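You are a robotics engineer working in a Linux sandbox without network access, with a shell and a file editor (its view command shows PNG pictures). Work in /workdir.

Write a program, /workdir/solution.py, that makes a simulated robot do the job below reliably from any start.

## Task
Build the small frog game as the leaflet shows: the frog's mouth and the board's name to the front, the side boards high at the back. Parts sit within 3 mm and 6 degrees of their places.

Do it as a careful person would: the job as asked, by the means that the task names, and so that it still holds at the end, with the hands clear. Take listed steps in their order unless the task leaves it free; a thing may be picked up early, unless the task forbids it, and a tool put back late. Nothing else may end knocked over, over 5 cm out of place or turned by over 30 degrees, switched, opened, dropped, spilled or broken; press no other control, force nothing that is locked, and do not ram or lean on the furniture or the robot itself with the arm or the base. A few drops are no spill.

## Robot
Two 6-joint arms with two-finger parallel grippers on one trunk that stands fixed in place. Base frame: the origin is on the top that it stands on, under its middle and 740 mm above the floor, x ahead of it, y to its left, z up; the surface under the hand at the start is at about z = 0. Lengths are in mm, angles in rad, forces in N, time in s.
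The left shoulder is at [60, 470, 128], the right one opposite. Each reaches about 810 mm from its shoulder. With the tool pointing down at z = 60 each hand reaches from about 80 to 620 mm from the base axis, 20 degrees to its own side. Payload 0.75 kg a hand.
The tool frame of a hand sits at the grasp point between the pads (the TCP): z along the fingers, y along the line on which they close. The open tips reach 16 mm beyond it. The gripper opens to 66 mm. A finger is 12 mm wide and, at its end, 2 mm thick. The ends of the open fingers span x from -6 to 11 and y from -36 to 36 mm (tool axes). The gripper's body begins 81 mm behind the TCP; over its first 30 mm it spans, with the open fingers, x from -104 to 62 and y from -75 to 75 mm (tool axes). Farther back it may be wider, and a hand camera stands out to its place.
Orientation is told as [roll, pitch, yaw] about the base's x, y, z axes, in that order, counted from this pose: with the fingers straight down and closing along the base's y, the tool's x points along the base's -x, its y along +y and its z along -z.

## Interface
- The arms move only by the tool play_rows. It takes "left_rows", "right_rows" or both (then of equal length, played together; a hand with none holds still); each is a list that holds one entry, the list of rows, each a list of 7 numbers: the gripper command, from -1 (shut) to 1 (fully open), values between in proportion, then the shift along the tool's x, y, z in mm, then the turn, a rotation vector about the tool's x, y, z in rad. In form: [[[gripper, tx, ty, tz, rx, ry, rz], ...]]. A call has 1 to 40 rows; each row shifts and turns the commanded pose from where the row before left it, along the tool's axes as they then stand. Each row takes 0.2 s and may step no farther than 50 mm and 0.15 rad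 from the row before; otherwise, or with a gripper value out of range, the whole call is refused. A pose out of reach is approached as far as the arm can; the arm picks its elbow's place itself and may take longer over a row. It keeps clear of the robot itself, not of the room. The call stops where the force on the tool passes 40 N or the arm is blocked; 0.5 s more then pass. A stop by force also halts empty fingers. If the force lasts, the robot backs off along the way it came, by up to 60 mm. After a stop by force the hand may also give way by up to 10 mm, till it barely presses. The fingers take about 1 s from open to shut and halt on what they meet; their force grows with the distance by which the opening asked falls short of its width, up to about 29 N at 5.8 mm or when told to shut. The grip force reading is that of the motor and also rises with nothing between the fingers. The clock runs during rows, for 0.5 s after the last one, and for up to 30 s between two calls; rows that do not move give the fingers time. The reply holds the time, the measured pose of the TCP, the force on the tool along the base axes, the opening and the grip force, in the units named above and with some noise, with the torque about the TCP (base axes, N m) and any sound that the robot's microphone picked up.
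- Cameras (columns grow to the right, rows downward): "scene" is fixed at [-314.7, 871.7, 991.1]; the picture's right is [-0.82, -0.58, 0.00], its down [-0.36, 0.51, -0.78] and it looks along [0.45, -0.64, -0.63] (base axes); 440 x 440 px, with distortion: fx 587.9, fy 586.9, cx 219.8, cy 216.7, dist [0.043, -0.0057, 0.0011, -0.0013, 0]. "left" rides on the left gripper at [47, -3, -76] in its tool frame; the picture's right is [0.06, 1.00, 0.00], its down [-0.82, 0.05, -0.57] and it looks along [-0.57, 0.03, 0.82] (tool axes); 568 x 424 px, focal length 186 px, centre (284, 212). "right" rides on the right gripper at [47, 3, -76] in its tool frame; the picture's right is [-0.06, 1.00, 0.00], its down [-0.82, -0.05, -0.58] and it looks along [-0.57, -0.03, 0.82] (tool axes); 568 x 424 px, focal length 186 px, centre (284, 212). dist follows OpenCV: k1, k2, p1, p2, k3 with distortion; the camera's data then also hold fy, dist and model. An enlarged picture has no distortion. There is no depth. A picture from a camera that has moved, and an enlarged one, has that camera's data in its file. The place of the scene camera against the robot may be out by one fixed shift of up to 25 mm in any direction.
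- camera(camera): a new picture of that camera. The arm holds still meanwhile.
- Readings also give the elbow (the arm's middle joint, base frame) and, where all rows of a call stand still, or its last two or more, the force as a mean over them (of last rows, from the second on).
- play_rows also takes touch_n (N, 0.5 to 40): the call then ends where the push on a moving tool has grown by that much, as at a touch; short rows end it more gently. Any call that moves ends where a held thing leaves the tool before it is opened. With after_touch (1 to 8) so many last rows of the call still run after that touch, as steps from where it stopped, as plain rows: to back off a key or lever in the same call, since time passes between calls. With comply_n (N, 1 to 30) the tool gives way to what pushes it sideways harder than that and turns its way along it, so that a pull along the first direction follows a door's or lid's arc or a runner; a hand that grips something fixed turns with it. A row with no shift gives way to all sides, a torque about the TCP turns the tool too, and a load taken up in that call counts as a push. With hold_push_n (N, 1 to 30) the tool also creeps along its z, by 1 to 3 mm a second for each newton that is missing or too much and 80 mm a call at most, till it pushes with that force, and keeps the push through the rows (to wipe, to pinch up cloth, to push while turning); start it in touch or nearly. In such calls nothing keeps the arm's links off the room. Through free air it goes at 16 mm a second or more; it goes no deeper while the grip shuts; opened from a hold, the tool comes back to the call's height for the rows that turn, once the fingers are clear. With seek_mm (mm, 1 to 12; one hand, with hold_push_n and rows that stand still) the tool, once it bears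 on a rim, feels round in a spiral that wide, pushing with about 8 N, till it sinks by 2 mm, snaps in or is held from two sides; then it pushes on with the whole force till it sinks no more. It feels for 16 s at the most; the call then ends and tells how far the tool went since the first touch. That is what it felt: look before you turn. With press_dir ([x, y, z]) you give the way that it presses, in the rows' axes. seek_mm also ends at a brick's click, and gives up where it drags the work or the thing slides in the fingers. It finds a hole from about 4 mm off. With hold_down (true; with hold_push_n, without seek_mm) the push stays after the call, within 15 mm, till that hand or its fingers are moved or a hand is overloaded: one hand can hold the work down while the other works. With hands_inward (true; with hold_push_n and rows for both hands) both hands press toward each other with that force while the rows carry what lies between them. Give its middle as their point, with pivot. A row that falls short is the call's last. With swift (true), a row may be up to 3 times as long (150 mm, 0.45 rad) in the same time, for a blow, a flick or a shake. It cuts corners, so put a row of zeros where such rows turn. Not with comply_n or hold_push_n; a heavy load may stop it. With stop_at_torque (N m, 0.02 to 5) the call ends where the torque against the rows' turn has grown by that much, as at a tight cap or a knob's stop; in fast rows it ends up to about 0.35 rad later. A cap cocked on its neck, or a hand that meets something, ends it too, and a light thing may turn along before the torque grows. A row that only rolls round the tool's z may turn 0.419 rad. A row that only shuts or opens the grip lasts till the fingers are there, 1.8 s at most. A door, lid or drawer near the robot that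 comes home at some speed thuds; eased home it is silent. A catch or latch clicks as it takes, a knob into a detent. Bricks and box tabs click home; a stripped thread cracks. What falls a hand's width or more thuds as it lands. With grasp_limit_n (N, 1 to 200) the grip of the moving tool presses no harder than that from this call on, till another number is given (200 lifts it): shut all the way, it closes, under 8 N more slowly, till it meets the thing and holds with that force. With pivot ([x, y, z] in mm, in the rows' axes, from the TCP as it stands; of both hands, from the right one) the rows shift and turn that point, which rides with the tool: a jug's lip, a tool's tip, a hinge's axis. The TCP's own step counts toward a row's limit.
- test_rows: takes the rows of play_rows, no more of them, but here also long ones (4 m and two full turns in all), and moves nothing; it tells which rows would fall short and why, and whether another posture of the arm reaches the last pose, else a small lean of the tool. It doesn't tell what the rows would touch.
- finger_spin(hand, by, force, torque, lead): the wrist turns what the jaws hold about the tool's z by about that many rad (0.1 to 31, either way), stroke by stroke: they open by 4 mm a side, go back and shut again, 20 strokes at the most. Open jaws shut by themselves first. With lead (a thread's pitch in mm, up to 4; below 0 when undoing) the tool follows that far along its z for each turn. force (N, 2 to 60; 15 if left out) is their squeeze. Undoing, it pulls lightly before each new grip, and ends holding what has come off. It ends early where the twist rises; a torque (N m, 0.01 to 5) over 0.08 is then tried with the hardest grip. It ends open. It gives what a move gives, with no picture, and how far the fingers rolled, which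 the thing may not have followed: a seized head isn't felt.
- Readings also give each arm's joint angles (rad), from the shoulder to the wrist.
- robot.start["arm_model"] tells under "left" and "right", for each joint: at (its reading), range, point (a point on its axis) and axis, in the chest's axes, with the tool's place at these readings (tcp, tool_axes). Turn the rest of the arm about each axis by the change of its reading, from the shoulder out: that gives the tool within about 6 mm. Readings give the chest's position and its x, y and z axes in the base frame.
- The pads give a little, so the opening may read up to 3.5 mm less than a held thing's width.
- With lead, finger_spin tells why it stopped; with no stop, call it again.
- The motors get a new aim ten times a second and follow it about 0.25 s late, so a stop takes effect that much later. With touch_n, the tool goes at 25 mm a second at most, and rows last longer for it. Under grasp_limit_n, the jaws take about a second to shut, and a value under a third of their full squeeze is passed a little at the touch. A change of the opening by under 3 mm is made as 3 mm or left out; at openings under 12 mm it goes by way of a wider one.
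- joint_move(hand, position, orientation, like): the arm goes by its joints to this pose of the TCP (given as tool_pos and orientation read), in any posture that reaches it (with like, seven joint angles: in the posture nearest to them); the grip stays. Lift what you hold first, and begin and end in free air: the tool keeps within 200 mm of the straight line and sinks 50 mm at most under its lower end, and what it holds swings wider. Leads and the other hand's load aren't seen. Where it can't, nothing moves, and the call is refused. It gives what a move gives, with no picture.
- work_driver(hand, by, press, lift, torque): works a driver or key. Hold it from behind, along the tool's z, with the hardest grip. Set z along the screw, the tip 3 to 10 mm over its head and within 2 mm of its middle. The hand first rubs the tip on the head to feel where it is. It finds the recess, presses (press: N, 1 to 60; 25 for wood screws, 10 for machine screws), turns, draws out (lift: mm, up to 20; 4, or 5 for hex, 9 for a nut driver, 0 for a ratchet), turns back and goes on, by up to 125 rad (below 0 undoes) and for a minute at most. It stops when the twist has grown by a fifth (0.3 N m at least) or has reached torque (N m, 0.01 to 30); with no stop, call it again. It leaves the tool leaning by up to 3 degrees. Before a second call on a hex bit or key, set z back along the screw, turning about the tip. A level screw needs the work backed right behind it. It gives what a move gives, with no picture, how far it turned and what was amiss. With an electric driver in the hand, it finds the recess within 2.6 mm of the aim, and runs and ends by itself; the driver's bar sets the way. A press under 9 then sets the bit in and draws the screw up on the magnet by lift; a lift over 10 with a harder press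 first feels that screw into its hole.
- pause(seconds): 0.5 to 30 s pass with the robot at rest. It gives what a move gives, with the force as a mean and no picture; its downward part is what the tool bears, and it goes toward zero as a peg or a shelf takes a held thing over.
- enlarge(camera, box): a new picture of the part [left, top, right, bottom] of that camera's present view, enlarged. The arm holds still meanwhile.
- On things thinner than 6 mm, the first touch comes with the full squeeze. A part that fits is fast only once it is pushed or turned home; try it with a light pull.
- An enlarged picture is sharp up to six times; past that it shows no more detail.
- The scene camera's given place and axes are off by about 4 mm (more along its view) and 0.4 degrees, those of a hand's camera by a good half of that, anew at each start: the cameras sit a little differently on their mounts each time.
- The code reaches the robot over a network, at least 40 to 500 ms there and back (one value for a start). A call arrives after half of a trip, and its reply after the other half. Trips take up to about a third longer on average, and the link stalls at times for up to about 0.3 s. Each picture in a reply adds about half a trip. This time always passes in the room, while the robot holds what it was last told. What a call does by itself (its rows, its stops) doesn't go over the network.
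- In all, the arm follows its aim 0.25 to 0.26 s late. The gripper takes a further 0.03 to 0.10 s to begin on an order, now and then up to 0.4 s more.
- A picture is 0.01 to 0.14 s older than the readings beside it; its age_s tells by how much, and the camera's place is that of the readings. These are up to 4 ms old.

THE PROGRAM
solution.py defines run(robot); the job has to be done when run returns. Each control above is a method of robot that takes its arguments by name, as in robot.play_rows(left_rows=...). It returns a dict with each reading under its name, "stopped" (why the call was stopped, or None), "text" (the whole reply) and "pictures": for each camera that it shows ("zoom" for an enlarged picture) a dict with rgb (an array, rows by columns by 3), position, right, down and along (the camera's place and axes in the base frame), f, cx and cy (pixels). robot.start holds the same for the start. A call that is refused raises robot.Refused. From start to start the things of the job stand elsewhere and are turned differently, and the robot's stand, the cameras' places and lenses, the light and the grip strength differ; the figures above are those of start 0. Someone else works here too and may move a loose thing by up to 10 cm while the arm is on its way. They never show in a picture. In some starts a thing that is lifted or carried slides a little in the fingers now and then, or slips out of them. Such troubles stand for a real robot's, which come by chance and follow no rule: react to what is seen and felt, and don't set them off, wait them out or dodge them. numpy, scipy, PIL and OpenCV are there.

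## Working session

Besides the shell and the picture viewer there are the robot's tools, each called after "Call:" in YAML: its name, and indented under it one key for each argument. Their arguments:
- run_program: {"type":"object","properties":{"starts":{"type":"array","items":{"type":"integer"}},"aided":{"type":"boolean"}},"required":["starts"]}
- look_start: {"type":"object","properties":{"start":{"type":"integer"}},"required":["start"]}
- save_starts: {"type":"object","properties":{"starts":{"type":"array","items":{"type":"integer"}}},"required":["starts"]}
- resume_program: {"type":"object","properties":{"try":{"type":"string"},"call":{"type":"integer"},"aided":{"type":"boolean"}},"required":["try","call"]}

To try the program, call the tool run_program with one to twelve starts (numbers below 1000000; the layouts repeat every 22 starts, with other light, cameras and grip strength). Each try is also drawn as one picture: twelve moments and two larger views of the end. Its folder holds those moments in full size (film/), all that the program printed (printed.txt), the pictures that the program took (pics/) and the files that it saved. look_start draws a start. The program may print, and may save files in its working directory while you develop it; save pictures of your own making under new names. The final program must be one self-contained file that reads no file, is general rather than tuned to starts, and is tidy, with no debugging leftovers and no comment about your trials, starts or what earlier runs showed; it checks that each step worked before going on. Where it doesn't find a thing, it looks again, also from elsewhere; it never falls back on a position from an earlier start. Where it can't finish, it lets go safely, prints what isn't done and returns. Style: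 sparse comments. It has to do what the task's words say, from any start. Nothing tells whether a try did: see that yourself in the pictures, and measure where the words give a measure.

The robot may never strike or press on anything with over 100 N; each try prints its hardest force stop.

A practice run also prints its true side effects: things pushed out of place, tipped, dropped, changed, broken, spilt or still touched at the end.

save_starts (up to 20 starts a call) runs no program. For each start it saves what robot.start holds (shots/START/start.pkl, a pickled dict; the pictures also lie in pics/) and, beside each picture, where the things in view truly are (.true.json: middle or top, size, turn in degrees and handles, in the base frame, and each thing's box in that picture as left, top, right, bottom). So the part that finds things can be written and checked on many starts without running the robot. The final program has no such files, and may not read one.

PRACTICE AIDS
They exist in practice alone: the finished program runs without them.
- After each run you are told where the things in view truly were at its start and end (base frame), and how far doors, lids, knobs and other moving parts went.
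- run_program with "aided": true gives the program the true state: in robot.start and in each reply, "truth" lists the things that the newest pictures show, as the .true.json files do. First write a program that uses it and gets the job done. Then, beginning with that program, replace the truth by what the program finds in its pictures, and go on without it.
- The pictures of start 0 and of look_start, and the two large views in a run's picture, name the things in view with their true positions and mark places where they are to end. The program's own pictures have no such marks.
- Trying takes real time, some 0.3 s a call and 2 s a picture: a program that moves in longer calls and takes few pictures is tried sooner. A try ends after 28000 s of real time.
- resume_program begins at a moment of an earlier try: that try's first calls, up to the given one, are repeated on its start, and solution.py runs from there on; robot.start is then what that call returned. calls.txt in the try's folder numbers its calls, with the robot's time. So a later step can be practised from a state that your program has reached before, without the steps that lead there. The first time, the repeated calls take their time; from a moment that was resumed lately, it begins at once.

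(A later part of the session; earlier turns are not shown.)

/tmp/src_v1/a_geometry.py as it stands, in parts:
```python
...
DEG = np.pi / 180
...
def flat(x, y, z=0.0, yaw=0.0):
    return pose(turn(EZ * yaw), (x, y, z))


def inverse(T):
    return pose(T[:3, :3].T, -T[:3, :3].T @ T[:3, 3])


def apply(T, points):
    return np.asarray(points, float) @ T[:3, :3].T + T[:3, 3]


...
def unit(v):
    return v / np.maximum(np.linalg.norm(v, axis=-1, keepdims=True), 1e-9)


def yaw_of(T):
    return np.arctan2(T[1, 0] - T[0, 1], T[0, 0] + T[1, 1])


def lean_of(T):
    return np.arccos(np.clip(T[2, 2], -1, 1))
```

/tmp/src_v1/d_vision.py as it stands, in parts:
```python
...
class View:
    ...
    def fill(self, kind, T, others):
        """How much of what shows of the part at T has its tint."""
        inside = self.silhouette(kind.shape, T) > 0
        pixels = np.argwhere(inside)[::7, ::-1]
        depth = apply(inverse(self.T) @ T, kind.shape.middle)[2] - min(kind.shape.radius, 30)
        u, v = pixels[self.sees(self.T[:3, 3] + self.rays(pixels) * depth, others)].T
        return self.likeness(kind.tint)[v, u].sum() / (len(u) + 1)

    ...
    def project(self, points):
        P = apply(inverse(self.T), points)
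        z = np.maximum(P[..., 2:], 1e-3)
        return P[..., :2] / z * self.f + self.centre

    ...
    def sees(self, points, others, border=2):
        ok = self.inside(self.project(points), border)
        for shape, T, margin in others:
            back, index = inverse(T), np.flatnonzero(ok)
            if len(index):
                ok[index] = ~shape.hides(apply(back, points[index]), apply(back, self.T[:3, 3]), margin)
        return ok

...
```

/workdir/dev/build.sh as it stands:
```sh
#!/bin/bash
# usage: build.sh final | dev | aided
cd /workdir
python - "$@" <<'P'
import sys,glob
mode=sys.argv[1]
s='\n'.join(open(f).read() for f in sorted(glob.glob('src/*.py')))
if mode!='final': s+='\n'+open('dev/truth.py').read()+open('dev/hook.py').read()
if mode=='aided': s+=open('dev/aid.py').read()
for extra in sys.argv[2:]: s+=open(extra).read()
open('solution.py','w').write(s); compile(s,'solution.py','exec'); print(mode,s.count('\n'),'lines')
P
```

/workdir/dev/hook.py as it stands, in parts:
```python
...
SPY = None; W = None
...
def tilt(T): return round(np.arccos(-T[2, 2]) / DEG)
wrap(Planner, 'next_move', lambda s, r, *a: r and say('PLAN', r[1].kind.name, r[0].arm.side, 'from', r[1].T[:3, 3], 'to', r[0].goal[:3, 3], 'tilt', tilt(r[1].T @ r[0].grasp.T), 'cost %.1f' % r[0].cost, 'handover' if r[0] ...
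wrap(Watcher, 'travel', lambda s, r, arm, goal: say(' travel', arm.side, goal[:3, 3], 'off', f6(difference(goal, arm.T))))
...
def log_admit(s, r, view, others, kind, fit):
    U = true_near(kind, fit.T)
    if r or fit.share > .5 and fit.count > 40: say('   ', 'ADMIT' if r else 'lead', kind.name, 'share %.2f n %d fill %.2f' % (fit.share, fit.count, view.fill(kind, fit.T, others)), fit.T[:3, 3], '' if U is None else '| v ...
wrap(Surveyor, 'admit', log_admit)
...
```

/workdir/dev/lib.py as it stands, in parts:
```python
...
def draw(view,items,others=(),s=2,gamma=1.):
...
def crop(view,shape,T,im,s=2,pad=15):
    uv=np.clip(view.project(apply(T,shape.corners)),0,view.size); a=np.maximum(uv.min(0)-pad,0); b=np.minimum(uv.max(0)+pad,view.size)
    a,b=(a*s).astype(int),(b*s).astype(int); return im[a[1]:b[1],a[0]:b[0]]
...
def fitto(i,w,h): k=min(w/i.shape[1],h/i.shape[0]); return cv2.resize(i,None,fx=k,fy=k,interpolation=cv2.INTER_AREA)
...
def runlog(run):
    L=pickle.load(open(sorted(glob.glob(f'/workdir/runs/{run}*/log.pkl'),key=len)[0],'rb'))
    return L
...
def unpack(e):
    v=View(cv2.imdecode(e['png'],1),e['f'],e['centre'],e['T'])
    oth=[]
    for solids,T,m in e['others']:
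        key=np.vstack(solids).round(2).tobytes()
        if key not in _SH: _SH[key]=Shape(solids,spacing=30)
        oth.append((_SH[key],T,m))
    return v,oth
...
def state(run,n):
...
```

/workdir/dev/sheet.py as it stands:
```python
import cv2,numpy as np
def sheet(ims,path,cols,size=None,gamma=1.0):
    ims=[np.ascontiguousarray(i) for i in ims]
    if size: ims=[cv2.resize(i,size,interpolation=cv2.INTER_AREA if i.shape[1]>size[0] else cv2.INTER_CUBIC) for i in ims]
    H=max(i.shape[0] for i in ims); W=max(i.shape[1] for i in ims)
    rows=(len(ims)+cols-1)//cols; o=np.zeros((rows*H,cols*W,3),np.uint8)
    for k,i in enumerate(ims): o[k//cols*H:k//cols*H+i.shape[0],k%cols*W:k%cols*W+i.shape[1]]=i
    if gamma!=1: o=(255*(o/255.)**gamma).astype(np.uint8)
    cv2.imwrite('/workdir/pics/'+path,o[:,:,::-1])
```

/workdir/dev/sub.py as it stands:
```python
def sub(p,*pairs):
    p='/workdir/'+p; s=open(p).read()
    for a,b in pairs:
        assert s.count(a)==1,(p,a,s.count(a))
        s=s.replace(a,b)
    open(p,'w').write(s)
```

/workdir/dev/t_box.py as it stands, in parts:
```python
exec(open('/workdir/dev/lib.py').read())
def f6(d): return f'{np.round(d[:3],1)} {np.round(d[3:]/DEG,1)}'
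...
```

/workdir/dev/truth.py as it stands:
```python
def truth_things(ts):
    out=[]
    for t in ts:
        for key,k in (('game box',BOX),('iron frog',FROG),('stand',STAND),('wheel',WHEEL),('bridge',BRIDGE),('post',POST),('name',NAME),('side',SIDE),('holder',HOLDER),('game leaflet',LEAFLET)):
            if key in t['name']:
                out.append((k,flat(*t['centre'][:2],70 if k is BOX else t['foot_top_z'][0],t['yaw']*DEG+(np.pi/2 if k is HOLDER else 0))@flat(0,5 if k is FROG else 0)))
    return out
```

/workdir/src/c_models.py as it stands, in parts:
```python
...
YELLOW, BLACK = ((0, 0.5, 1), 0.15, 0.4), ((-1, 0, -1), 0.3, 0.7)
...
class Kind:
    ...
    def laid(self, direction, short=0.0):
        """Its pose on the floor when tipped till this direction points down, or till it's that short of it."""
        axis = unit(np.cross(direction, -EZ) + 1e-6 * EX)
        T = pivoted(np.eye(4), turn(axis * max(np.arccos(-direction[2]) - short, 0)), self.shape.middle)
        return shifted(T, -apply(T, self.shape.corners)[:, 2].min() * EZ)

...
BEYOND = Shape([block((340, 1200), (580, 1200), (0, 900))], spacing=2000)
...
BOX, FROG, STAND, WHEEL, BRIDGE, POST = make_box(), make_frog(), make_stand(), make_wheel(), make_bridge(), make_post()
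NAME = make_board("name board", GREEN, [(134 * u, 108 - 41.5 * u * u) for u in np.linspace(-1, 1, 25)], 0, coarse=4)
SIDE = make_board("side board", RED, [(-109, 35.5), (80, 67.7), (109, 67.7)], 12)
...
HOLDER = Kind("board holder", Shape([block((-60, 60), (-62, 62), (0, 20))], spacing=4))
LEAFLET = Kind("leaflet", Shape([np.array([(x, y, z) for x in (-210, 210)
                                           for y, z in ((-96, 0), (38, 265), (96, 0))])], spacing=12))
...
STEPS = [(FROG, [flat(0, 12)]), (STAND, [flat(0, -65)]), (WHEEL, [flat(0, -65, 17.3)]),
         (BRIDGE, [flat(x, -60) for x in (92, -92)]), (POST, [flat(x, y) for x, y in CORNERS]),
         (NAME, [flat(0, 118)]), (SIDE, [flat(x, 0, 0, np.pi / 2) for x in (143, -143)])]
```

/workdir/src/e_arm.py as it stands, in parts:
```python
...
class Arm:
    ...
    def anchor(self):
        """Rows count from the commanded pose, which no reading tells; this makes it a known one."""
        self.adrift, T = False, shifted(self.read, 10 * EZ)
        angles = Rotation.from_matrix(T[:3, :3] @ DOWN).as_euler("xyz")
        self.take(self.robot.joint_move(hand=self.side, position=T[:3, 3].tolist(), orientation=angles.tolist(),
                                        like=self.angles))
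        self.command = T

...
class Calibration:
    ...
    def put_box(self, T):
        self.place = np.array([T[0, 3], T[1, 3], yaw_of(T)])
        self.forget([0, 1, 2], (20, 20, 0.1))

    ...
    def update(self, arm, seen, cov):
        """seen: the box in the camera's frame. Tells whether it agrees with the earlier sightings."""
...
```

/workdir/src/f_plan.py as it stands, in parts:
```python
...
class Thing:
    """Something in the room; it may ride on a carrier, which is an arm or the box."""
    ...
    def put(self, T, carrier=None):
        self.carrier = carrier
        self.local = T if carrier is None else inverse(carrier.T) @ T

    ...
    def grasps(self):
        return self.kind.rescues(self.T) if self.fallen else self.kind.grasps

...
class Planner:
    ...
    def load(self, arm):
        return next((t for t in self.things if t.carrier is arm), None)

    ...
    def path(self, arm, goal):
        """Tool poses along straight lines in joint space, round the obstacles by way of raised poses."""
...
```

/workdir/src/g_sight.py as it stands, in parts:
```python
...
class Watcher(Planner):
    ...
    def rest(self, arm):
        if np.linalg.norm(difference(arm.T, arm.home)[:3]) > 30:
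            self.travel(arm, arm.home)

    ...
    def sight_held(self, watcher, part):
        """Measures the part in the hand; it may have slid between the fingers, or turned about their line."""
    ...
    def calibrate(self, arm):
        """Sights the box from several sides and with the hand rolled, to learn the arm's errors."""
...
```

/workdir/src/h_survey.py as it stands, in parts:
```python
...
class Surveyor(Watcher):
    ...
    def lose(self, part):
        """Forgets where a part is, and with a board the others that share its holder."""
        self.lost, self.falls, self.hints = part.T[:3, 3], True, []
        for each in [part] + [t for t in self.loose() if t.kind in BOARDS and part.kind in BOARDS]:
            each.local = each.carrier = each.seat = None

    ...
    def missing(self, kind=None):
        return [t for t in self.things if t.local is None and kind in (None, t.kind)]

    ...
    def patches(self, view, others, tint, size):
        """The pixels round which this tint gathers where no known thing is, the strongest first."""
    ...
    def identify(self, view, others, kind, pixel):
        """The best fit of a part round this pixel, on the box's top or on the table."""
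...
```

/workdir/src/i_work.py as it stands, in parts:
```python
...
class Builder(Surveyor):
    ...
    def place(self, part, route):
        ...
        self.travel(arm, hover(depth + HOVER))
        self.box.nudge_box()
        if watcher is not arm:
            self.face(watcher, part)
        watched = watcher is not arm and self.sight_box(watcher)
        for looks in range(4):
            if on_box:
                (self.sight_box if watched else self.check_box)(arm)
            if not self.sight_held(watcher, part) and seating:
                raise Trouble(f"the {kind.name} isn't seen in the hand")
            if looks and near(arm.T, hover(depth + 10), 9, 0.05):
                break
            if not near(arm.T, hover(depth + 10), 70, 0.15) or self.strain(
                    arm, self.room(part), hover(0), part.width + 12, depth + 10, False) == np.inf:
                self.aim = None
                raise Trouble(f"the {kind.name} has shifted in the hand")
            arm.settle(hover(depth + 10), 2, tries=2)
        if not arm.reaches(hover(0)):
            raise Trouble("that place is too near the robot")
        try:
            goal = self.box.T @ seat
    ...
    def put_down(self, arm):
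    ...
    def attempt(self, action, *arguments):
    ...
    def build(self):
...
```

```bash
cd /workdir && python - <<'P'
import sys; sys.path.insert(0,'dev')
from sub import sub
sub('src/i_work.py',
 ("""            if not self.sight_held(watcher, part) and seating:
                raise Trouble""","""            if not self.sight_held(watcher, part) and seating:
                if watcher is arm:
                    self.put_down(arm)
                    self.lose(part)
                raise Trouble"""))
P
cat > dev/x_wedge.py <<'P'

def main(W):
    th = truth_things(SPY.start['truth']); arm = W.arms[1]
    W.box.put_box(next(T for k, T in th if k is BOX)); W.surveyed = True
    W.things.append(Thing(LEAFLET, flat(642, 32, 0, -88 * DEG))); W.things.append(Thing(HOLDER, flat(400, 302, 0, 4 * DEG)))
    for x, y, a in ((446, -324, 38), (336, -489, -87), (87, -140, 30), (432, -190, 24)): W.missing(POST)[0].put(flat(x, y, 0, a * DEG))
    for k, x, y in ((NAME, 397, 350), (SIDE, 400, 302), (SIDE, 404, 254)): W.missing(k)[0].put(flat(x, y, 6, 4 * DEG))
    for kind, seats in STEPS[:4]:
        t = W.missing(kind)[0]; t.put(W.box.T @ seats[0], W.box); t.seat = seats[0]
    b = W.missing(BRIDGE)[0]
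    if arm.width < 10:
        g = BRIDGE.grasps[7]; b.carrier, b.local, b.grasp = arm, inverse(g.T), g; arm.opening = 0; arm.anchor()
        W.attempt(W.recover)
    else: W.lost, W.falls = np.array([235, -8, 100.]), True
    for a in W.arms: W.rest(a)
    for a in W.arms: W.calibrate(a)
    del STEPS[4:]
    W.build()
P
dev/build.sh dev dev/x_wedge.py
```

```text
dev 2158 lines
```

Call:
resume_program:
  try: "044_start20"
  call: 167
  aided: true

```text
start 20: the program crashed; ended at 432 s after 0 calls; force stops 0; side effects: fg bridge0 is still touched; picture: runs/049_start20/film.png
truly, at the start (base frame, mm): frog game box middle [327.0, 52.0, 44.0], turned 0.0 degrees; grooved corner post middle [446.0, -324.0, 35.0], turned 38.0 degrees; grooved corner post middle [336.0, -489.0, 35.0], turned -87.0 degrees; grooved corner post middle [87.0, -140.0, 35.0], turned 30.0 degrees; grooved corner post middle [432.0, -190.0, 35.0], turned 24.0 degrees; green name board middle [397.0, 350.0, 60.0], turned 4.0 degrees; red side board middle [400.0, 302.0, 40.0], turned 4.0 degrees; red side board middle [404.0, 254.0, 40.0], turned 4.0 degrees; green iron frog middle [230.0, -295.0, 30.0], turned -110.0 degrees; black mill stand middle [344.0, -226.0, 22.0], turned -119.0 degrees; brass paddle wheel middle [330.0, -372.0, 15.0], turned 82.0 degrees; black iron bridge middle [212.0, -140.0, 19.0], turned -136.0 degrees; black iron bridge middle [44.0, -290.0, 19.0], turned -133.0 degrees; frog game leaflet middle [642.0, 32.0, 133.0], turned -88.0 degrees; wooden board holder middle [400.0, 302.0, 10.0], turned -86.0 degrees
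truly, at the end (base frame, mm): frog game box middle [327.0, 52.0, 44.0], turned 0.0 degrees; grooved corner post middle [446.0, -324.0, 35.0], turned 38.0 degrees; grooved corner post middle [336.0, -489.0, 35.0], turned -87.0 degrees; grooved corner post middle [87.0, -140.0, 35.0], turned 30.0 degrees; green name board middle [397.0, 350.0, 60.0], turned 4.0 degrees; red side board middle [400.0, 302.0, 40.0], turned 4.0 degrees; red side board middle [404.0, 254.0, 40.0], turned 4.0 degrees; green iron frog middle [327.0, 60.0, 100.0], turned 0.0 degrees; black mill stand middle [326.0, -13.0, 92.0], turned -180.0 degrees; brass paddle wheel middle [326.0, -12.0, 103.0], turned 0.0 degrees; black iron bridge middle [247.0, -7.0, 192.0], turned 180.0 degrees; black iron bridge middle [418.0, -8.0, 89.0], turned 0.0 degrees; wooden board holder middle [400.0, 302.0, 10.0], turned -86.0 degrees; frog game leaflet middle [642.0, 32.0, 133.0], turned -88.0 degrees
Traceback (most recent call last):
  File "solution.py", line 2134, in run
    else: SPY = Spy(robot); W = Builder(SPY)
                                ~~~~~~~^^^^^
  File "solution.py", line 1673, in __init__
    super().__init__(robot)
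    ~~~~~~~~~~~~~~~~^^^^^^^
  File "solution.py", line 1456, in __init__
    super().__init__(robot)
    ~~~~~~~~~~~~~~~~^^^^^^^
  File "solution.py", line 991, in __init__
    self.arms = [Arm(robot, "left"), Arm(robot, "right")]
                 ~~~^^^^^^^^^^^^^^^
  File "solution.py", line 719, in __init__
    self.first_view = View.of(start["pictures"][side])
                              ~~~~~~~~~~~~~~~~~^^^^^^
KeyError: 'left'
```

Call:
resume_program:
  try: "044_start20"
  call: 174
  aided: true

```text
start 20: the program crashed; ended at 443 s after 0 calls; force stops 0; side effects: none; picture: runs/050_start20/film.png
truly, at the start (base frame, mm): frog game box middle [327.0, 52.0, 44.0], turned 0.0 degrees; grooved corner post middle [446.0, -324.0, 35.0], turned 38.0 degrees; grooved corner post middle [336.0, -489.0, 35.0], turned -87.0 degrees; grooved corner post middle [87.0, -140.0, 35.0], turned 30.0 degrees; grooved corner post middle [432.0, -190.0, 35.0], turned 24.0 degrees; green name board middle [397.0, 350.0, 60.0], turned 4.0 degrees; red side board middle [400.0, 302.0, 40.0], turned 4.0 degrees; red side board middle [404.0, 254.0, 40.0], turned 4.0 degrees; green iron frog middle [230.0, -295.0, 30.0], turned -110.0 degrees; black mill stand middle [344.0, -226.0, 22.0], turned -119.0 degrees; brass paddle wheel middle [330.0, -372.0, 15.0], turned 82.0 degrees; black iron bridge middle [212.0, -140.0, 19.0], turned -136.0 degrees; black iron bridge middle [44.0, -290.0, 19.0], turned -133.0 degrees; frog game leaflet middle [642.0, 32.0, 133.0], turned -88.0 degrees; wooden board holder middle [400.0, 302.0, 10.0], turned -86.0 degrees
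truly, at the end (base frame, mm): frog game box middle [327.0, 52.0, 44.0], turned 0.0 degrees; grooved corner post middle [446.0, -324.0, 35.0], turned 38.0 degrees; grooved corner post middle [336.0, -489.0, 35.0], turned -87.0 degrees; grooved corner post middle [87.0, -140.0, 35.0], turned 30.0 degrees; grooved corner post middle [432.0, -190.0, 35.0], turned 24.0 degrees; green name board middle [397.0, 350.0, 60.0], turned 4.0 degrees; red side board middle [400.0, 302.0, 40.0], turned 4.0 degrees; red side board middle [404.0, 254.0, 40.0], turned 4.0 degrees; green iron frog middle [327.0, 60.0, 100.0], turned 0.0 degrees; black mill stand middle [326.0, -13.0, 92.0], turned -180.0 degrees; brass paddle wheel middle [326.0, -12.0, 103.0], turned 0.0 degrees; black iron bridge middle [236.0, -6.0, 81.0], turned 5.0 degrees; black iron bridge middle [418.0, -8.0, 89.0], turned 0.0 degrees; wooden board holder middle [400.0, 302.0, 10.0], turned -86.0 degrees
Traceback (most recent call last):
  File "solution.py", line 2134, in run
    else: SPY = Spy(robot); W = Builder(SPY)
                                ~~~~~~~^^^^^
  File "solution.py", line 1673, in __init__
    super().__init__(robot)
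    ~~~~~~~~~~~~~~~~^^^^^^^
  File "solution.py", line 1456, in __init__
    super().__init__(robot)
    ~~~~~~~~~~~~~~~~^^^^^^^
  File "solution.py", line 991, in __init__
    self.arms = [Arm(robot, "left"), Arm(robot, "right")]
                 ~~~^^^^^^^^^^^^^^^
  File "solution.py", line 719, in __init__
    self.first_view = View.of(start["pictures"][side])
                              ~~~~~~~~~~~~~~~~~^^^^^^
KeyError: 'left'
```

```bash
cd /workdir && python - <<'P'
import pickle
s=pickle.load(open('/workdir/shots/20/start.pkl','rb'))
keep={k:s[k] for k in ('arm_model','chest position')}
open('/workdir/dev/x_wedge.py','a').write(f"""
_run = run
def run(robot):
    st = {{**{keep!r}, **robot.start, 'pictures': {{}}}}
    st.update({{k: v for k, v in robot.pause(seconds=0.5).items() if k != 'pictures'}})
    for c in ('left', 'right', 'scene'):
        r = robot.camera(camera=c); st['pictures'][c] = r['pictures'][c]
    st['truth'] = r['truth']
    robot.start = st
    _run(robot)
""")
P
dev/build.sh dev dev/x_wedge.py
```

```text
dev 2168 lines
```

Call:
resume_program:
  try: "044_start20"
  call: 167
  aided: true

```text
start 20: the program ran to its end; ended at 460 s after 17 calls; force stops 0; side effects: none; picture: runs/051_start20/film.png
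truly, at the start (base frame, mm): frog game box middle [327.0, 52.0, 44.0], turned 0.0 degrees; grooved corner post middle [446.0, -324.0, 35.0], turned 38.0 degrees; grooved corner post middle [336.0, -489.0, 35.0], turned -87.0 degrees; grooved corner post middle [87.0, -140.0, 35.0], turned 30.0 degrees; grooved corner post middle [432.0, -190.0, 35.0], turned 24.0 degrees; green name board middle [397.0, 350.0, 60.0], turned 4.0 degrees; red side board middle [400.0, 302.0, 40.0], turned 4.0 degrees; red side board middle [404.0, 254.0, 40.0], turned 4.0 degrees; green iron frog middle [230.0, -295.0, 30.0], turned -110.0 degrees; black mill stand middle [344.0, -226.0, 22.0], turned -119.0 degrees; brass paddle wheel middle [330.0, -372.0, 15.0], turned 82.0 degrees; black iron bridge middle [212.0, -140.0, 19.0], turned -136.0 degrees; black iron bridge middle [44.0, -290.0, 19.0], turned -133.0 degrees; frog game leaflet middle [642.0, 32.0, 133.0], turned -88.0 degrees; wooden board holder middle [400.0, 302.0, 10.0], turned -86.0 degrees
truly, at the end (base frame, mm): frog game box middle [327.0, 52.0, 44.0], turned 0.0 degrees; grooved corner post middle [446.0, -324.0, 35.0], turned 38.0 degrees; grooved corner post middle [336.0, -489.0, 35.0], turned -87.0 degrees; grooved corner post middle [87.0, -140.0, 35.0], turned 30.0 degrees; grooved corner post middle [432.0, -190.0, 35.0], turned 24.0 degrees; green name board middle [397.0, 350.0, 60.0], turned 4.0 degrees; red side board middle [400.0, 302.0, 40.0], turned 4.0 degrees; red side board middle [404.0, 254.0, 40.0], turned 4.0 degrees; green iron frog middle [327.0, 60.0, 100.0], turned 0.0 degrees; black mill stand middle [326.0, -13.0, 92.0], turned -180.0 degrees; brass paddle wheel middle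 [326.0, -12.0, 103.0], turned 0.0 degrees; black iron bridge middle [100.0, 102.0, 19.0], turned 119.0 degrees; black iron bridge middle [418.0, -8.0, 89.0], turned 0.0 degrees; wooden board holder middle [400.0, 302.0, 10.0], turned -86.0 degrees
the bridge has slipped in the hand
Traceback (most recent call last):
  File "solution.py", line 2135, in run
    try: main(W)
         ~~~~^^^
  File "solution.py", line 2156, in main
    for a in W.arms: W.calibrate(a)
                     ~~~~~~~~~~~^^^
  File "solution.py", line 1434, in calibrate
    raise Trouble(f"the {arm.side} camera doesn't make out the box")
<run_path>.Trouble: the left camera doesn't make out the box

calls 13 pics 0 real 21 cpu 2
```

```bash
cd /workdir && python - <<'P'
import sys; sys.path.insert(0,'dev')
from sub import sub
sub('dev/x_wedge.py',("""    for a in W.arms: W.calibrate(a)
""","""    seated = [t for t in W.things if t.seat is not None]; W.things = [t for t in W.things if t not in seated]
    for a in W.arms: W.calibrate(a)
    W.things += seated
"""))
P
dev/build.sh dev dev/x_wedge.py
```

```text
dev 2170 lines
```

Call:
resume_program:
  try: "044_start20"
  call: 174
  aided: true

```text
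start 20: the program ran to its end; ended at 4632 s after 710 calls; force stops 0; side effects: none; picture: runs/052_start20/film.png
truly, at the start (base frame, mm): frog game box middle [327.0, 52.0, 44.0], turned 0.0 degrees; grooved corner post middle [446.0, -324.0, 35.0], turned 38.0 degrees; grooved corner post middle [336.0, -489.0, 35.0], turned -87.0 degrees; grooved corner post middle [87.0, -140.0, 35.0], turned 30.0 degrees; grooved corner post middle [432.0, -190.0, 35.0], turned 24.0 degrees; green name board middle [397.0, 350.0, 60.0], turned 4.0 degrees; red side board middle [400.0, 302.0, 40.0], turned 4.0 degrees; red side board middle [404.0, 254.0, 40.0], turned 4.0 degrees; green iron frog middle [230.0, -295.0, 30.0], turned -110.0 degrees; black mill stand middle [344.0, -226.0, 22.0], turned -119.0 degrees; brass paddle wheel middle [330.0, -372.0, 15.0], turned 82.0 degrees; black iron bridge middle [212.0, -140.0, 19.0], turned -136.0 degrees; black iron bridge middle [44.0, -290.0, 19.0], turned -133.0 degrees; frog game leaflet middle [642.0, 32.0, 133.0], turned -88.0 degrees; wooden board holder middle [400.0, 302.0, 10.0], turned -86.0 degrees
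truly, at the end (base frame, mm): frog game box middle [327.0, 52.0, 44.0], turned 0.0 degrees; grooved corner post middle [446.0, -324.0, 35.0], turned 38.0 degrees; grooved corner post middle [336.0, -489.0, 35.0], turned -87.0 degrees; grooved corner post middle [87.0, -140.0, 35.0], turned 30.0 degrees; grooved corner post middle [432.0, -190.0, 35.0], turned 24.0 degrees; green name board middle [397.0, 350.0, 60.0], turned 4.0 degrees; red side board middle [400.0, 302.0, 40.0], turned 4.0 degrees; red side board middle [404.0, 254.0, 40.0], turned 4.0 degrees; green iron frog middle [327.0, 60.0, 100.0], turned 0.0 degrees; black mill stand middle [326.0, -13.0, 92.0], turned -180.0 degrees; brass paddle wheel middle [326.0, -12.0, 103.0], turned 0.0 degrees; black iron bridge middle [236.0, -6.0, 81.0], turned 5.0 degrees; black iron bridge middle [418.0, -8.0, 89.0], turned 0.0 degrees; wooden board holder middle [400.0, 302.0, 10.0], turned -86.0 degrees
not found: bridge
the bridge isn't where it was
not found: bridge
not found: bridge
not found: bridge
not found: bridge
not in place: 1 x bridge
calls 706 pics 294 real 5135 cpu 2448
```

```bash
cd /workdir && grep -n "lead\|ADMIT\|SCAN\|PLAN\|TROUBLE\|sight_standing" runs/052_start20/log.txt | sed -E 's/ +/ /g' | cut -c1-140 | head -40; grep -m3 "tile" runs/052_start20/log.txt | cut -c1-220
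```

```text
19:[20] SCAN [235. -8. 100.] ['bridge']
22:[22] lead mill stand share 0.67 n 74 fill 0.46 [ 205.9 -101.5 44.2] | vs truth [120.1 88.5 -25.8] [ 86.9 84. -56.5]
23:[22] lead bridge share 0.60 n 188 fill 0.92 [223.9 -7.2 99.9] | vs truth [-12.1 -0.1 50.9] [ -5.1 122. -0.9]
24:[22] lead bridge share 0.55 n 171 fill 0.92 [224. -7.3 99.8] | vs truth [-12.1 -0.2 50.8] [ -5.1 122. -0.5]
25:[22] lead mill stand share 0.83 n 48 fill 0.33 [271.9 201.1 114.8] | vs truth [ 54.1 -214.1 44.8] [ 84.5 83.6 -54. ]
29:[25] lead bridge share 0.53 n 147 fill 0.62 [287.3 -6.5 104.6] | vs truth [51. -4.9 55.6] [100.6 83.6 -46.5]
30:[25] lead mill stand share 0.52 n 76 fill 0.10 [230.8 -80.4 115.3] | vs truth [-95.2 -67.4 45.3] [ 74.8 88.7 -45.2]
33:[27] lead bridge share 0.61 n 131 fill 0.72 [294. 0.9 102.8] | vs truth [-58.4 -1.8 53.8] [ 6.7 126.9 -0.7]
37:[30] lead bridge share 0.61 n 93 fill 0.37 [314.7 -24.5 100.8] | vs truth [-76.8 25.3 51.8] [ 1.7 128.4 -0.6]
41:[33] lead bridge share 0.63 n 135 fill 0.67 [291.1 -3. 106.8] | vs truth [-55.2 1.8 57.8] [ 4.2 131.4 -8.4]
47:[38] lead bridge share 0.57 n 155 fill 0.93 [231.6 -8.1 98.5] | vs truth [-4.6 -1.7 49.5] [ -8.6 125.5 1. ]
48:[38] lead bridge share 0.59 n 194 fill 0.90 [239.3 -6.1 70.2] | vs truth [ 3.2 -0.4 21.2] [ 0.1 -0. 1.7]
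49:[38] lead bridge share 0.62 n 100 fill 0.30 [333.2 3.3 108.2] | vs truth [ 84.8 -11.3 38.2] [-173.9 1. -6.3]
50:[38] lead mill stand share 0.60 n 81 fill 0.19 [ 67.9 -35. 40.5] | vs truth [258.1 22. -29.5] [ -3.3 158. 0.5]
57:[44] lead bridge share 0.60 n 42 fill 0.55 [456.1 204.3 30.8] | vs truth [ -38.1 -212.3 -39.2] [-10.1 125.1 -13.6]
58:[44] lead mill stand share 0.90 n 87 fill 0.20 [82.9 15.3 41.9] | vs truth [243.1 -28.3 -28.1] [-115.5 114. -22.6]
64:[49] lead bridge share 0.65 n 66 fill 0.04 [491.6 134. 104.1] | vs truth [ 73.6 142. 34.1] [-93.9 84.7 40.2]
68:[52] lead bridge share 0.51 n 174 fill 0.76 [264.9 -6.1 101.9] | vs truth [-28.8 2.6 52.9] [ -4.2 121.8 3.4]
69:[52] lead mill stand share 0.53 n 128 fill 0.00 [ 483.4 -127.1 23.3] | vs truth [-157.4 114.1 -46.7] [-83.6 87.9 -55.5]
70:[52] lead mill stand share 0.50 n 302 fill 0.04 [273.1 -83.2 93.7] | vs truth [-52.9 -70.2 23.7] [-109. -0.3 -0.8]
71:[52] lead mill stand share 0.74 n 161 fill 0.37 [501.5 60.1 91. ] | vs truth [175.5 73.1 21. ] [-87.8 -94.1 51.4]
72:[52] lead bridge share 0.68 n 84 fill 0.24 [106.1 70.4 32.8] | vs truth [122.8 -87.4 -16.2] [-98.9 80.9 26.4]
73:[52] lead bridge share 0.65 n 98 fill 0.22 [334. 0. 101.5] | vs truth [-84. 8. 31.5] [ -1. 120.2 -3. ]
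76:[54] lead bridge share 0.50 n 106 fill 0.37 [-69.8 78.6 38.9] | vs truth [ 297.2 -110.9 -10.1] [ -2.4 -177.1 -3.5]
77:[54] lead bridge share 0.57 n 183 fill 0.43 [252.1 198.3 35.4] | vs truth [ 33.9 202.1 -13.6] [ 9.4 111.5 2.4]
78:[54] lead bridge share 0.54 n 184 fill 0.42 [253.3 199.2 27.2] | vs truth [ 35.2 202.9 -21.8] [ 9.4 111.9 2.4]
92:[67] lead mill stand share 0.86 n 61 fill 0.32 [172.2 -39.2 24.5] | vs truth [-153.8 -26.2 -45.5] [-81.2 82.1 -59.3]
93:[67] lead bridge share 0.76 n 47 fill 0.53 [ 75.8 -173.2 30.8] | vs truth [-174.1 -152.6 -18.2] [-89.1 96.1 45.4]
101:[74] lead bridge share 0.56 n 89 fill 0.74 [ 471.7 -158.6 30.5] | vs truth [ 53.7 -150.6 -39.5] [-93.9 85.1 40.6]
102:[74] lead bridge share 0.80 n 118 fill 0.96 [243.4 -2.7 98. ] | vs truth [-7.7 -2.6 49. ] [ 0.9 131.7 18.4]
103:[74] lead mill stand share 0.61 n 274 fill 0.19 [545.1 4.6 27.2] | vs truth [-219.1 -17.6 -42.8] [-76.8 86.7 -53.4]
107:[77] lead mill stand share 0.75 n 132 fill 0.15 [425. -76.3 42.5] | vs truth [ 99. -63.3 -27.5] [-161.2 1.1 -3.4]
108:[77] lead mill stand share 1.00 n 45 fill 0.13 [416. -79.6 23.9] | vs truth [ 90. -66.6 -46.1] [-107.7 0.4 -0.2]
112:[80] lead mill stand share 0.59 n 108 fill 0.27 [587.4 131.7 43.5] | vs truth [-261.4 -144.7 -26.5] [ 14.1 166.5 -10.9]
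113:[80] lead mill stand share 0.64 n 227 fill 0.30 [543.8 48.9 24.5] | vs truth [-217.8 -61.9 -45.5] [-81.3 87.7 -53.3]
114:[80] lead mill stand share 0.66 n 161 fill 0.28 [544.2 -8.5 26.5] | vs truth [-218.2 -4.5 -43.5] [-85.8 85.1 -56.3]
115:[80] lead mill stand share 0.73 n 79 fill 0.25 [566.4 136.4 0.1] | vs truth [-240.4 -149.4 -69.9] [ 0. -0.1 -88.7]
118:[82] lead bridge share 0.57 n 94 fill 0.57 [ 448.8 -350.2 31.4] | vs truth [-30.8 342.2 -38.6] [ 17.1 121.2 -16.2]
119:[82] lead mill stand share 0.55 n 249 fill 0.26 [ 409.7 -262.9 23.2] | vs truth [-83.7 249.9 -46.8] [-83.8 86.4 -56.7]
125:[87] lead mill stand share 0.78 n 59 fill 0.55 [ 463.6 -365. 23.7] | vs truth [-137.6 352. -46.3] [-106.4 25. -18. ]
[22]   #8 tile left [240.4  44.3 380.5] [('brass paddle wheel', [326.0, -12.0, 103.0], 0.0, 9), ('black iron bridge', [236.0, -6.0, 81.0], 5.0, 154)]
[25]   #9 tile right [254.5 -64.1 273.9] [('brass paddle wheel', [326.0, -12.0, 103.0], 0.0, 9), ('black iron bridge', [236.0, -6.0, 81.0], 5.0, 154)]
[27]   #10 tile right [231.7  15.8 286.3] [('brass paddle wheel', [326.0, -12.0, 103.0], 0.0, 9), ('black iron bridge', [236.0, -6.0, 81.0], 5.0, 154)]
```

```bash
cd /workdir && dev/build.sh final
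cat src/d_vision.py
```

```text
final 2021 lines

# ------------------------------------------------------------------ vision

PAD = 28
TONES = np.float32([[1 / 3, 2, 0.75], [1 / 3, -2, 0.75], [1 / 3, 0, -1.5]])
HUES = np.float32([[1 / 3, 1, 0], [1 / 3, -1, 1], [1 / 3, 0, -1]])


class View:
    """A picture with its focal length, its centre and its camera's pose T; with a tint, only its edges count."""

    def __init__(self, rgb, f, centre, T, tint=None):
        self.rgb, self.f, self.centre, self.T, self.tint = rgb, f, centre, T, tint
        self.size = np.array(rgb.shape[1::-1])
        self.soft = cv2.GaussianBlur(rgb.astype(np.float32), (0, 0), 0.7) + 14
        self.tones = np.log(self.soft) @ TONES
        self.gate = np.ones(rgb.shape[:2], np.float32) if tint is None else cv2.dilate(self.likeness(tint), np.ones((5, 5)))
        self.maps = {}

    @staticmethod
    def of(picture):
        axes = np.array([picture["right"], picture["down"], picture["along"]]).T
        return View(np.asarray(picture["rgb"]), picture["f"], np.array([picture["cx"], picture["cy"]]) - 0.5,
                    pose(turn(turn_vector(axes)), picture["position"]))

    def hues(self):
        """Lightness and yellowness against the surroundings, and redness against grey wood."""
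        hues = np.log(self.soft) @ HUES
        small = np.clip((cv2.resize(hues, (71, 53), interpolation=cv2.INTER_AREA) + (-2, 0, 1)) * 64, 0, 255)
        ground = cv2.resize(cv2.medianBlur(small.astype(np.uint8), 19), tuple(self.size)) / 64 - (-2, 0, 1)
        return (hues - ground * (1, 0, 1) - (0, 0.17, 0)).astype(np.float32)

    def likeness(self, tint):
        weights, low, high = tint
        return np.clip((self.hues @ np.float32(weights) - low) / (high - low), 0, 1)

    def fill(self, kind, T, others):
        """How much of what shows of the part at T has its tint."""
        inside = self.silhouette(kind.shape, T) > 0
        pixels = np.argwhere(inside)[::7, ::-1]
        depth = apply(inverse(self.T) @ T, kind.shape.middle)[2] - min(kind.shape.radius, 30)
        u, v = pixels[self.sees(self.T[:3, 3] + self.rays(pixels) * depth, others)].T
        return self.likeness(kind.tint)[v, u].sum() / (len(u) + 1)

    def of_kind(self, kind):
        if kind in BOARDS and kind not in self.maps:
            self.maps[kind] = View(self.rgb, self.f, self.centre, self.T, kind.tint)
        return self.maps.get(kind, self)

    def coarse(self, point, grain):
        """The picture shrunk till a pixel is about that many mm wide at the point."""
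        n = int(np.clip(grain * self.f / np.linalg.norm(point - self.T[:3, 3]), 1, 4))
        w, h = self.size // n
        rgb = cv2.resize(self.rgb[:h * n, :w * n], (w, h), interpolation=cv2.INTER_AREA)
        return self if n == 1 else View(rgb, self.f / n, (self.centre + 0.5) / n - 0.5, self.T, self.tint)

    def project(self, points):
        P = apply(inverse(self.T), points)
        z = np.maximum(P[..., 2:], 1e-3)
        return P[..., :2] / z * self.f + self.centre

    def rays(self, pixels):
        xy = (np.asarray(pixels, float) - self.centre) / self.f
        return np.concatenate([xy, np.ones_like(xy[..., :1])], axis=-1) @ self.T[:3, :3].T

    def onto(self, pixels, z):
        d = self.rays(pixels)
        return self.T[:3, 3] + d * (z - self.T[2, 3]) / np.minimum(d[..., 2:], -1e-3)

    def inside(self, pixels, border=2):
        return ((pixels > border) & (pixels < self.size - 1 - border)).all(axis=-1)

    def sees(self, points, others, border=2):
        ok = self.inside(self.project(points), border)
        for shape, T, margin in others:
            back, index = inverse(T), np.flatnonzero(ok)
            if len(index):
                ok[index] = ~shape.hides(apply(back, points[index]), apply(back, self.T[:3, 3]), margin)
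        return ok

    def edge_maps(self, cell):
        """Edge strength in eight directions, on a grid of that many pixels."""
        if cell not in self.maps:
            small = cv2.resize(self.tones, None, fx=1 / cell, fy=1 / cell, interpolation=cv2.INTER_AREA)
            gx, gy = (cv2.Sobel(small, cv2.CV_32F, *d) / 4 for d in ((1, 0), (0, 1)))
            across = [np.linalg.norm(gx * np.cos(a) + gy * np.sin(a), axis=2) for a in np.arange(8) * np.pi / 8]
            clear = [np.maximum(across[k] - across[k - 4], 0) for k in range(8)]
            gate = cv2.resize(self.gate, None, fx=1 / cell, fy=1 / cell, interpolation=cv2.INTER_AREA)
            self.maps[cell] = [np.pad(cv2.GaussianBlur(gate * c / (c + 0.15), (0, 0), 0.8), PAD) for c in clear]
        return self.maps[cell]

    def silhouette(self, shape, T):
        mask = np.zeros(self.size[::-1], np.uint8)
        for solid in shape.solids:
            if apply(inverse(self.T) @ T, solid)[:, 2].min() > 1:
                uv = np.clip(self.project(apply(T, solid)), -20000, 20000)
                cv2.fillConvexPoly(mask, cv2.convexHull(np.round(uv * 8).astype(np.int32)), 1, shift=3)
        return mask


def sample(image, pixels):
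    uv = np.ascontiguousarray(pixels, np.float32)
    return cv2.remap(image, uv[..., 0], uv[..., 1], cv2.INTER_LINEAR, borderMode=cv2.BORDER_REPLICATE)


def visible_edges(view, shape, T, others=()):
    """Indices of the edge samples in plain sight. others: (shape, pose, margin) of what may hide them."""
    eye = apply(inverse(T), view.T[:3, 3])
    sight = unit(eye - shape.P)
    f1, f2 = np.sum(sight * shape.n1, axis=1), np.sum(sight * shape.n2, axis=1)
    ok = (-f1 * f2 > shape.depth / shape.bore * (1 - f2 ** 2)) | (shape.sharp & (np.minimum(f1, f2) > 0.1))
    ok &= view.inside(view.project(apply(T, shape.P))) & (np.abs(np.sum(sight * shape.tangent, axis=1)) < 0.97)
    index = np.flatnonzero(ok)
    P = shape.P + sight * (shape.depth / np.maximum(np.abs(f2), 0.05))[:, None]
    for other, where, margin in [(shape, T, -0.15), *others]:
        if len(index):
            local = inverse(where) @ T
            index = index[~other.hides(apply(local, P[index]), apply(local, eye), margin)]
    return index


def edge_frames(view, shape, T, index):
    P = shape.P[index]
    uv = view.project(apply(T, P))
    along = unit(view.project(apply(T, P + 0.1 * shape.tangent[index])) - uv)
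    normal = along[:, ::-1] * [1, -1]
    outward = view.project(apply(T, P + 0.1 * (shape.n1[index] + shape.n2[index]))) - uv
    return uv, along, np.where(np.sum(normal * outward, axis=1, keepdims=True) < 0, -normal, normal)


def edge_profiles(view, uv, along, normal, reach, pale):
    """The colour change across each edge and its scatter along it, at offsets of -reach to reach pixels."""
    line = uv[:, None] + normal[:, None] * np.arange(-reach - 1, reach + 2)[None, :, None]
    rgb = np.array([sample(view.soft, line + along[:, None] * s) for s in (-2.4, -1.2, 0, 1.2, 2.4)])
    change = ((rgb[:, :, 2:] - rgb[:, :, :-2]) / rgb.mean(axis=(0, 2), keepdims=True)) @ TONES
    strength = np.linalg.norm(change.mean(axis=0), axis=2) * sample(view.gate, line[:, 1:-1])
    if pale:
        strength *= np.clip(2 - 10 * change.mean(axis=0) @ (1, 1, 0), 0, 1)
    return strength, np.sqrt(change.var(axis=0).sum(axis=2))


def find_edges(view, uv, along, normal, reach, pale=False):
    strength, scatter = edge_profiles(view, uv, along, normal, reach + 1, pale)
    mid, low, high = strength[:, 1:-1], strength[:, :-2], strength[:, 2:]
    grain = np.median(scatter, axis=1, keepdims=True)
    clear = np.maximum(mid - 0.02 - grain - 0.5 * scatter[:, 1:-1], 0)
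    offsets = np.arange(-reach, reach + 1)
    merit = np.where((mid >= low) & (mid > high), clear / (clear + 0.2), 0) * np.exp(-0.7 * (offsets / reach) ** 2)
    rows, best = np.arange(len(uv)), merit.argmax(axis=1)
    a, b, c = low[rows, best], mid[rows, best], high[rows, best]
    offset = offsets[best] + np.clip(0.5 * (a - c) / np.minimum(a - 2 * b + c, -1e-6), -0.5, 0.5)
    return offset, np.where(merit[rows, best] > 0, np.minimum(clear[rows, best] / 0.1, 1), 0)


class Fit:
    """A pose, the share of the visible edge samples that were found there, their count and the covariance."""

    def __init__(self, T, share=0.0, count=0, cov=None):
        self.T, self.share, self.count, self.cov = T, share, count, cov
        self.merit = share * count ** 0.3


def refine(views, shape, T, doubt, others, reaches, prior):
    """Moves the shape till its edges lie on those of the pictures; doubt is the prior's covariance."""
    weight = np.linalg.inv(doubt)
    for reach in reaches:
        found = []
        for view, hiding in zip(views, others):
            index = visible_edges(view, shape, T, hiding)
            if len(index):
                uv, along, normal = edge_frames(view, shape, T, index)
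                offset, trust = find_edges(view, uv, along, normal, reach, shape.pale)
                found.append((view, shape.P[index], normal, uv + normal * offset[:, None], trust))
        if not found:
            return Fit(T)
        for scale in reach * np.array([0.6, 0.4, 0.3, 0.25]):
            H, g, good, count = weight.copy(), weight @ difference(T, prior), 0, 0
            for view, P, normal, goal, trust in found:
                C = inverse(view.T) @ T
                Q = apply(C, P)
                xy = Q[:, :2] / Q[:, 2:]
                error = np.sum((goal - view.centre - xy * view.f) * normal, axis=1)
                pull = np.column_stack([normal, -np.sum(normal * xy, axis=1)]) * view.f / Q[:, 2:] @ C[:3, :3]
                J = np.hstack([pull, np.cross(P, pull)])
                w = trust / (1 + (error / scale) ** 2 / 2) ** 2 / (2 * scale) ** 2
                H += J.T @ (J * w[:, None])
                g += J.T @ (w * error)
                good += np.sum(np.minimum(2 * trust, 1) * (np.abs(error) < 1.2))
                count += len(P)
            T = T @ step(np.linalg.solve(H, g))
    return Fit(T, good / count, count, np.linalg.inv(H))


def best_shifts(view, shape, T, others, reach, keep=3):
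    """The shifts in the picture, of up to reach pixels, that lay most of the shape's edges on edges."""
    index = visible_edges(view, shape, T, others)
    if len(index) < 10:
        return []
    index = index[::1 + len(index) // 200]
    uv, _, normal = edge_frames(view, shape, T, index)
    cell = max(1, round(reach / 16))
    maps = view.edge_maps(cell)
    n = int(np.ceil(reach / cell))
    turns = np.round(np.arctan2(normal[:, 1], normal[:, 0]) / np.pi * 8).astype(int) % 8
    score = np.zeros((2 * n + 1, 2 * n + 1), np.float32)
    for (u, v), k in zip(np.round((uv + 0.5) / cell - 0.5).astype(int) + PAD, turns):
        score += maps[k][v - n:v + n + 1, u - n:u + n + 1]
    peaks = np.argwhere(score >= cv2.dilate(score, np.ones((5, 5))))
    peaks = sorted(peaks, key=lambda p: -score[tuple(p)])[:keep]
    return [(score[tuple(p)] / (len(uv) + 15), uv.mean(axis=0), (p[::-1] - n) * cell) for p in peaks]


def search(views, shape, guesses, doubt, others, reach, keep=4, grain=0.7):
    """Tries each guess at shifts of up to reach mm in the first view, and refines the best, coarsely at first."""
    middle = apply(guesses[0], shape.middle)
    rough = [view.coarse(middle, grain) for view in views]
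    eye, trials = rough[0].T[:3, 3], []
    pixels = max(3, reach * rough[0].f / np.linalg.norm(middle - eye))
    for T in guesses:
        for score, uv, shift in best_shifts(rough[0], shape, T, others[0], pixels):
            R = turn(np.cross(unit(rough[0].rays(uv)), unit(rough[0].rays(uv + shift))))
            trials.append((score, pose(R, eye - R @ eye) @ T, T))
    trials.sort(key=lambda t: -t[0])
    fits = [(refine(rough, shape, T, doubt, others, (6, 4, 3, 2), prior), prior) for _, T, prior in trials[:keep]]
    fits.sort(key=lambda f: -f[0].merit)
    fits = [refine(views, shape, fit.T, doubt, others, (3, 2, 2), prior) for fit, prior in fits[:1 + keep // 3]]
    return max(fits, key=lambda f: f.merit, default=Fit(guesses[0]))
```

```bash
cd /workdir && cat > /tmp/t52.py <<'P'
exec(open('/workdir/dev/lib.py').read())
L=runlog('052'); W=state('052',20)
tiles=[(i,e) for i,e in enumerate(L) if e['tag']=='tile']
truth=np.array([236,-6,81.])
res=[]
for sides in ([(0,1,0),(83,0,56),(0,0,1)],[(0,1,0),(83,0,56),(57,0,82),(26,0,97)],[(0,1,0),(83,0,56),(44,0,90)]):
    BRIDGE.rests=[np.eye(4)]+[BRIDGE.laid(unit(np.array(s,float))) for s in sides]
    print(sides); ims=[]
    for i,e in tiles[:70]:
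        v,oth=unpack(e['views'][0])
        if not v.sees(truth[None],oth,30)[0]: continue
        W.box.place=np.array([*e['box'][:2,3],yaw_of(e['box'])])
        ps=W.patches(v,oth,BLACK,14); uv=v.project(truth)
        if not ps: continue
        p=min(ps,key=lambda p:np.linalg.norm(p-uv)); t0=time.time()
        f=W.identify(v,oth,BRIDGE,p)
        print(' ',i,'px off %.0f'%np.linalg.norm(p-uv),'share %.2f n %d fill %.2f'%(f.share,f.count,v.fill(BRIDGE,f.T,oth)),apply(f.T,BRIDGE.shape.middle),'lean %.0f'%(lean_of(f.T)/DEG),'%.1fs'%(time.time()-t0))
        ims.append(fitto(crop(v,BRIDGE.shape,f.T,draw(v,[(BRIDGE.shape,f.T)],oth,gamma=.7),pad=30),400,300))
    res.append(ims)
sheet(res[1],'a.png',4)
P
timeout 550 python /tmp/t52.py
```

```text
[(0, 1, 0), (83, 0, 56), (0, 0, 1)]
  8 px off 132 share 0.34 n 157 fill 0.00 [ 163.22 -130.05   24.48] lean 123 1.3s
  9 px off 266 share 0.30 n 123 fill 0.27 [ 42.77 114.65  22.67] lean 120 1.0s
  14 px off 111 share 0.41 n 159 fill 0.14 [ 91.95 -36.24  20.68] lean 124 0.9s
  16 px off 124 share 0.39 n 214 fill 0.96 [ 196.86 -140.83   20.29] lean 132 1.3s
  19 px off 140 share 0.68 n 84 fill 0.24 [103.19  55.    21.56] lean 126 1.0s
  20 px off 267 share 0.34 n 254 fill 0.92 [56.3  57.7  14.85] lean 73 1.3s
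  23 px off 212 share 0.38 n 24 fill 0.70 [179.31 -75.11  19.25] lean 0 0.8s
  28 px off 345 share 0.56 n 89 fill 0.74 [ 473.76 -142.37   20.35] lean 122 1.1s
  63 px off 148 share 0.47 n 50 fill 0.44 [ 196.43 -118.79   19.19] lean 176 1.0s
  67 px off 132 share 0.32 n 226 fill 0.41 [ 185.58 -126.22   11.49] lean 86 1.2s
  69 px off 222 share 0.61 n 66 fill 0.66 [20.71 56.15 18.93] lean 177 1.0s
  74 px off 112 share 0.43 n 148 fill 0.32 [ 94.99 -21.65  21.64] lean 123 1.0s
  77 px off 123 share 0.43 n 229 fill 0.69 [ 185.81 -162.58    6.78] lean 95 1.2s
  80 px off 233 share 0.37 n 127 fill 0.26 [ 139.76 -284.54   20.07] lean 122 0.9s
[(0, 1, 0), (83, 0, 56), (57, 0, 82), (26, 0, 97)]
  8 px off 132 share 1.00 n 9 fill 0.21 [189.58 -88.55  19.13] lean 165 1.5s
  9 px off 266 share 0.30 n 123 fill 0.27 [ 42.77 114.65  22.67] lean 120 1.2s
  14 px off 111 share 0.60 n 130 fill 0.30 [ 97.8  -16.99  18.74] lean 137 1.2s
  16 px off 124 share 0.39 n 214 fill 0.96 [ 196.86 -140.83   20.29] lean 132 1.5s
  19 px off 140 share 0.68 n 84 fill 0.24 [103.19  55.    21.56] lean 126 1.1s
  20 px off 267 share 0.34 n 254 fill 0.92 [56.3  57.7  14.85] lean 73 1.6s
  23 px off 212 share 0.38 n 24 fill 0.70 [179.31 -75.11  19.25] lean 0 1.1s
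  28 px off 345 share 0.56 n 89 fill 0.74 [ 473.76 -142.37   20.35] lean 122 1.5s
  63 px off 148 share 0.53 n 53 fill 0.75 [ 178.39 -108.73   19.16] lean 166 1.3s
  67 px off 132 share 0.41 n 127 fill 0.40 [ 186.54 -102.74   17.04] lean 167 1.6s
  69 px off 222 share 0.70 n 81 fill 0.66 [25.85 54.58 23.6 ] lean 163 1.3s
  74 px off 112 share 0.61 n 139 fill 0.24 [ 97.65 -27.    19.23] lean 150 1.4s
  77 px off 123 share 0.43 n 229 fill 0.69 [ 185.81 -162.58    6.78] lean 95 1.7s
  80 px off 233 share 0.38 n 113 fill 0.20 [ 139.56 -279.51   20.4 ] lean 142 1.3s
[(0, 1, 0), (83, 0, 56), (44, 0, 90)]
  8 px off 132 share 0.34 n 157 fill 0.00 [ 163.22 -130.05   24.48] lean 123 1.3s
  9 px off 266 share 0.33 n 108 fill 0.38 [ 40.49 109.57  19.02] lean 153 1.1s
  14 px off 111 share 0.58 n 146 fill 0.25 [ 97.95 -24.98  18.42] lean 143 1.1s
  16 px off 124 share 0.39 n 214 fill 0.96 [ 196.86 -140.83   20.29] lean 132 1.4s
  19 px off 140 share 0.68 n 84 fill 0.24 [103.19  55.    21.56] lean 126 1.0s
  20 px off 267 share 0.34 n 254 fill 0.92 [56.3  57.7  14.85] lean 73 1.3s
  23 px off 212 share 0.38 n 24 fill 0.70 [179.31 -75.11  19.25] lean 0 0.8s
  28 px off 345 share 0.56 n 89 fill 0.74 [ 473.76 -142.37   20.35] lean 122 1.1s
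  63 px off 148 share 0.38 n 83 fill 0.73 [ 178.52 -107.02   20.38] lean 124 1.1s
  67 px off 132 share 0.32 n 226 fill 0.41 [ 185.58 -126.22   11.49] lean 86 1.2s
  69 px off 222 share 0.77 n 30 fill 0.62 [22.52 55.1  20.37] lean 124 0.9s
  74 px off 112 share 0.60 n 140 fill 0.25 [ 97.66 -24.83  19.44] lean 144 1.0s
  77 px off 123 share 0.43 n 229 fill 0.69 [ 185.81 -162.58    6.78] lean 95 1.3s
  80 px off 233 share 0.37 n 127 fill 0.26 [ 139.76 -284.54   20.07] lean 122 1.0s
```

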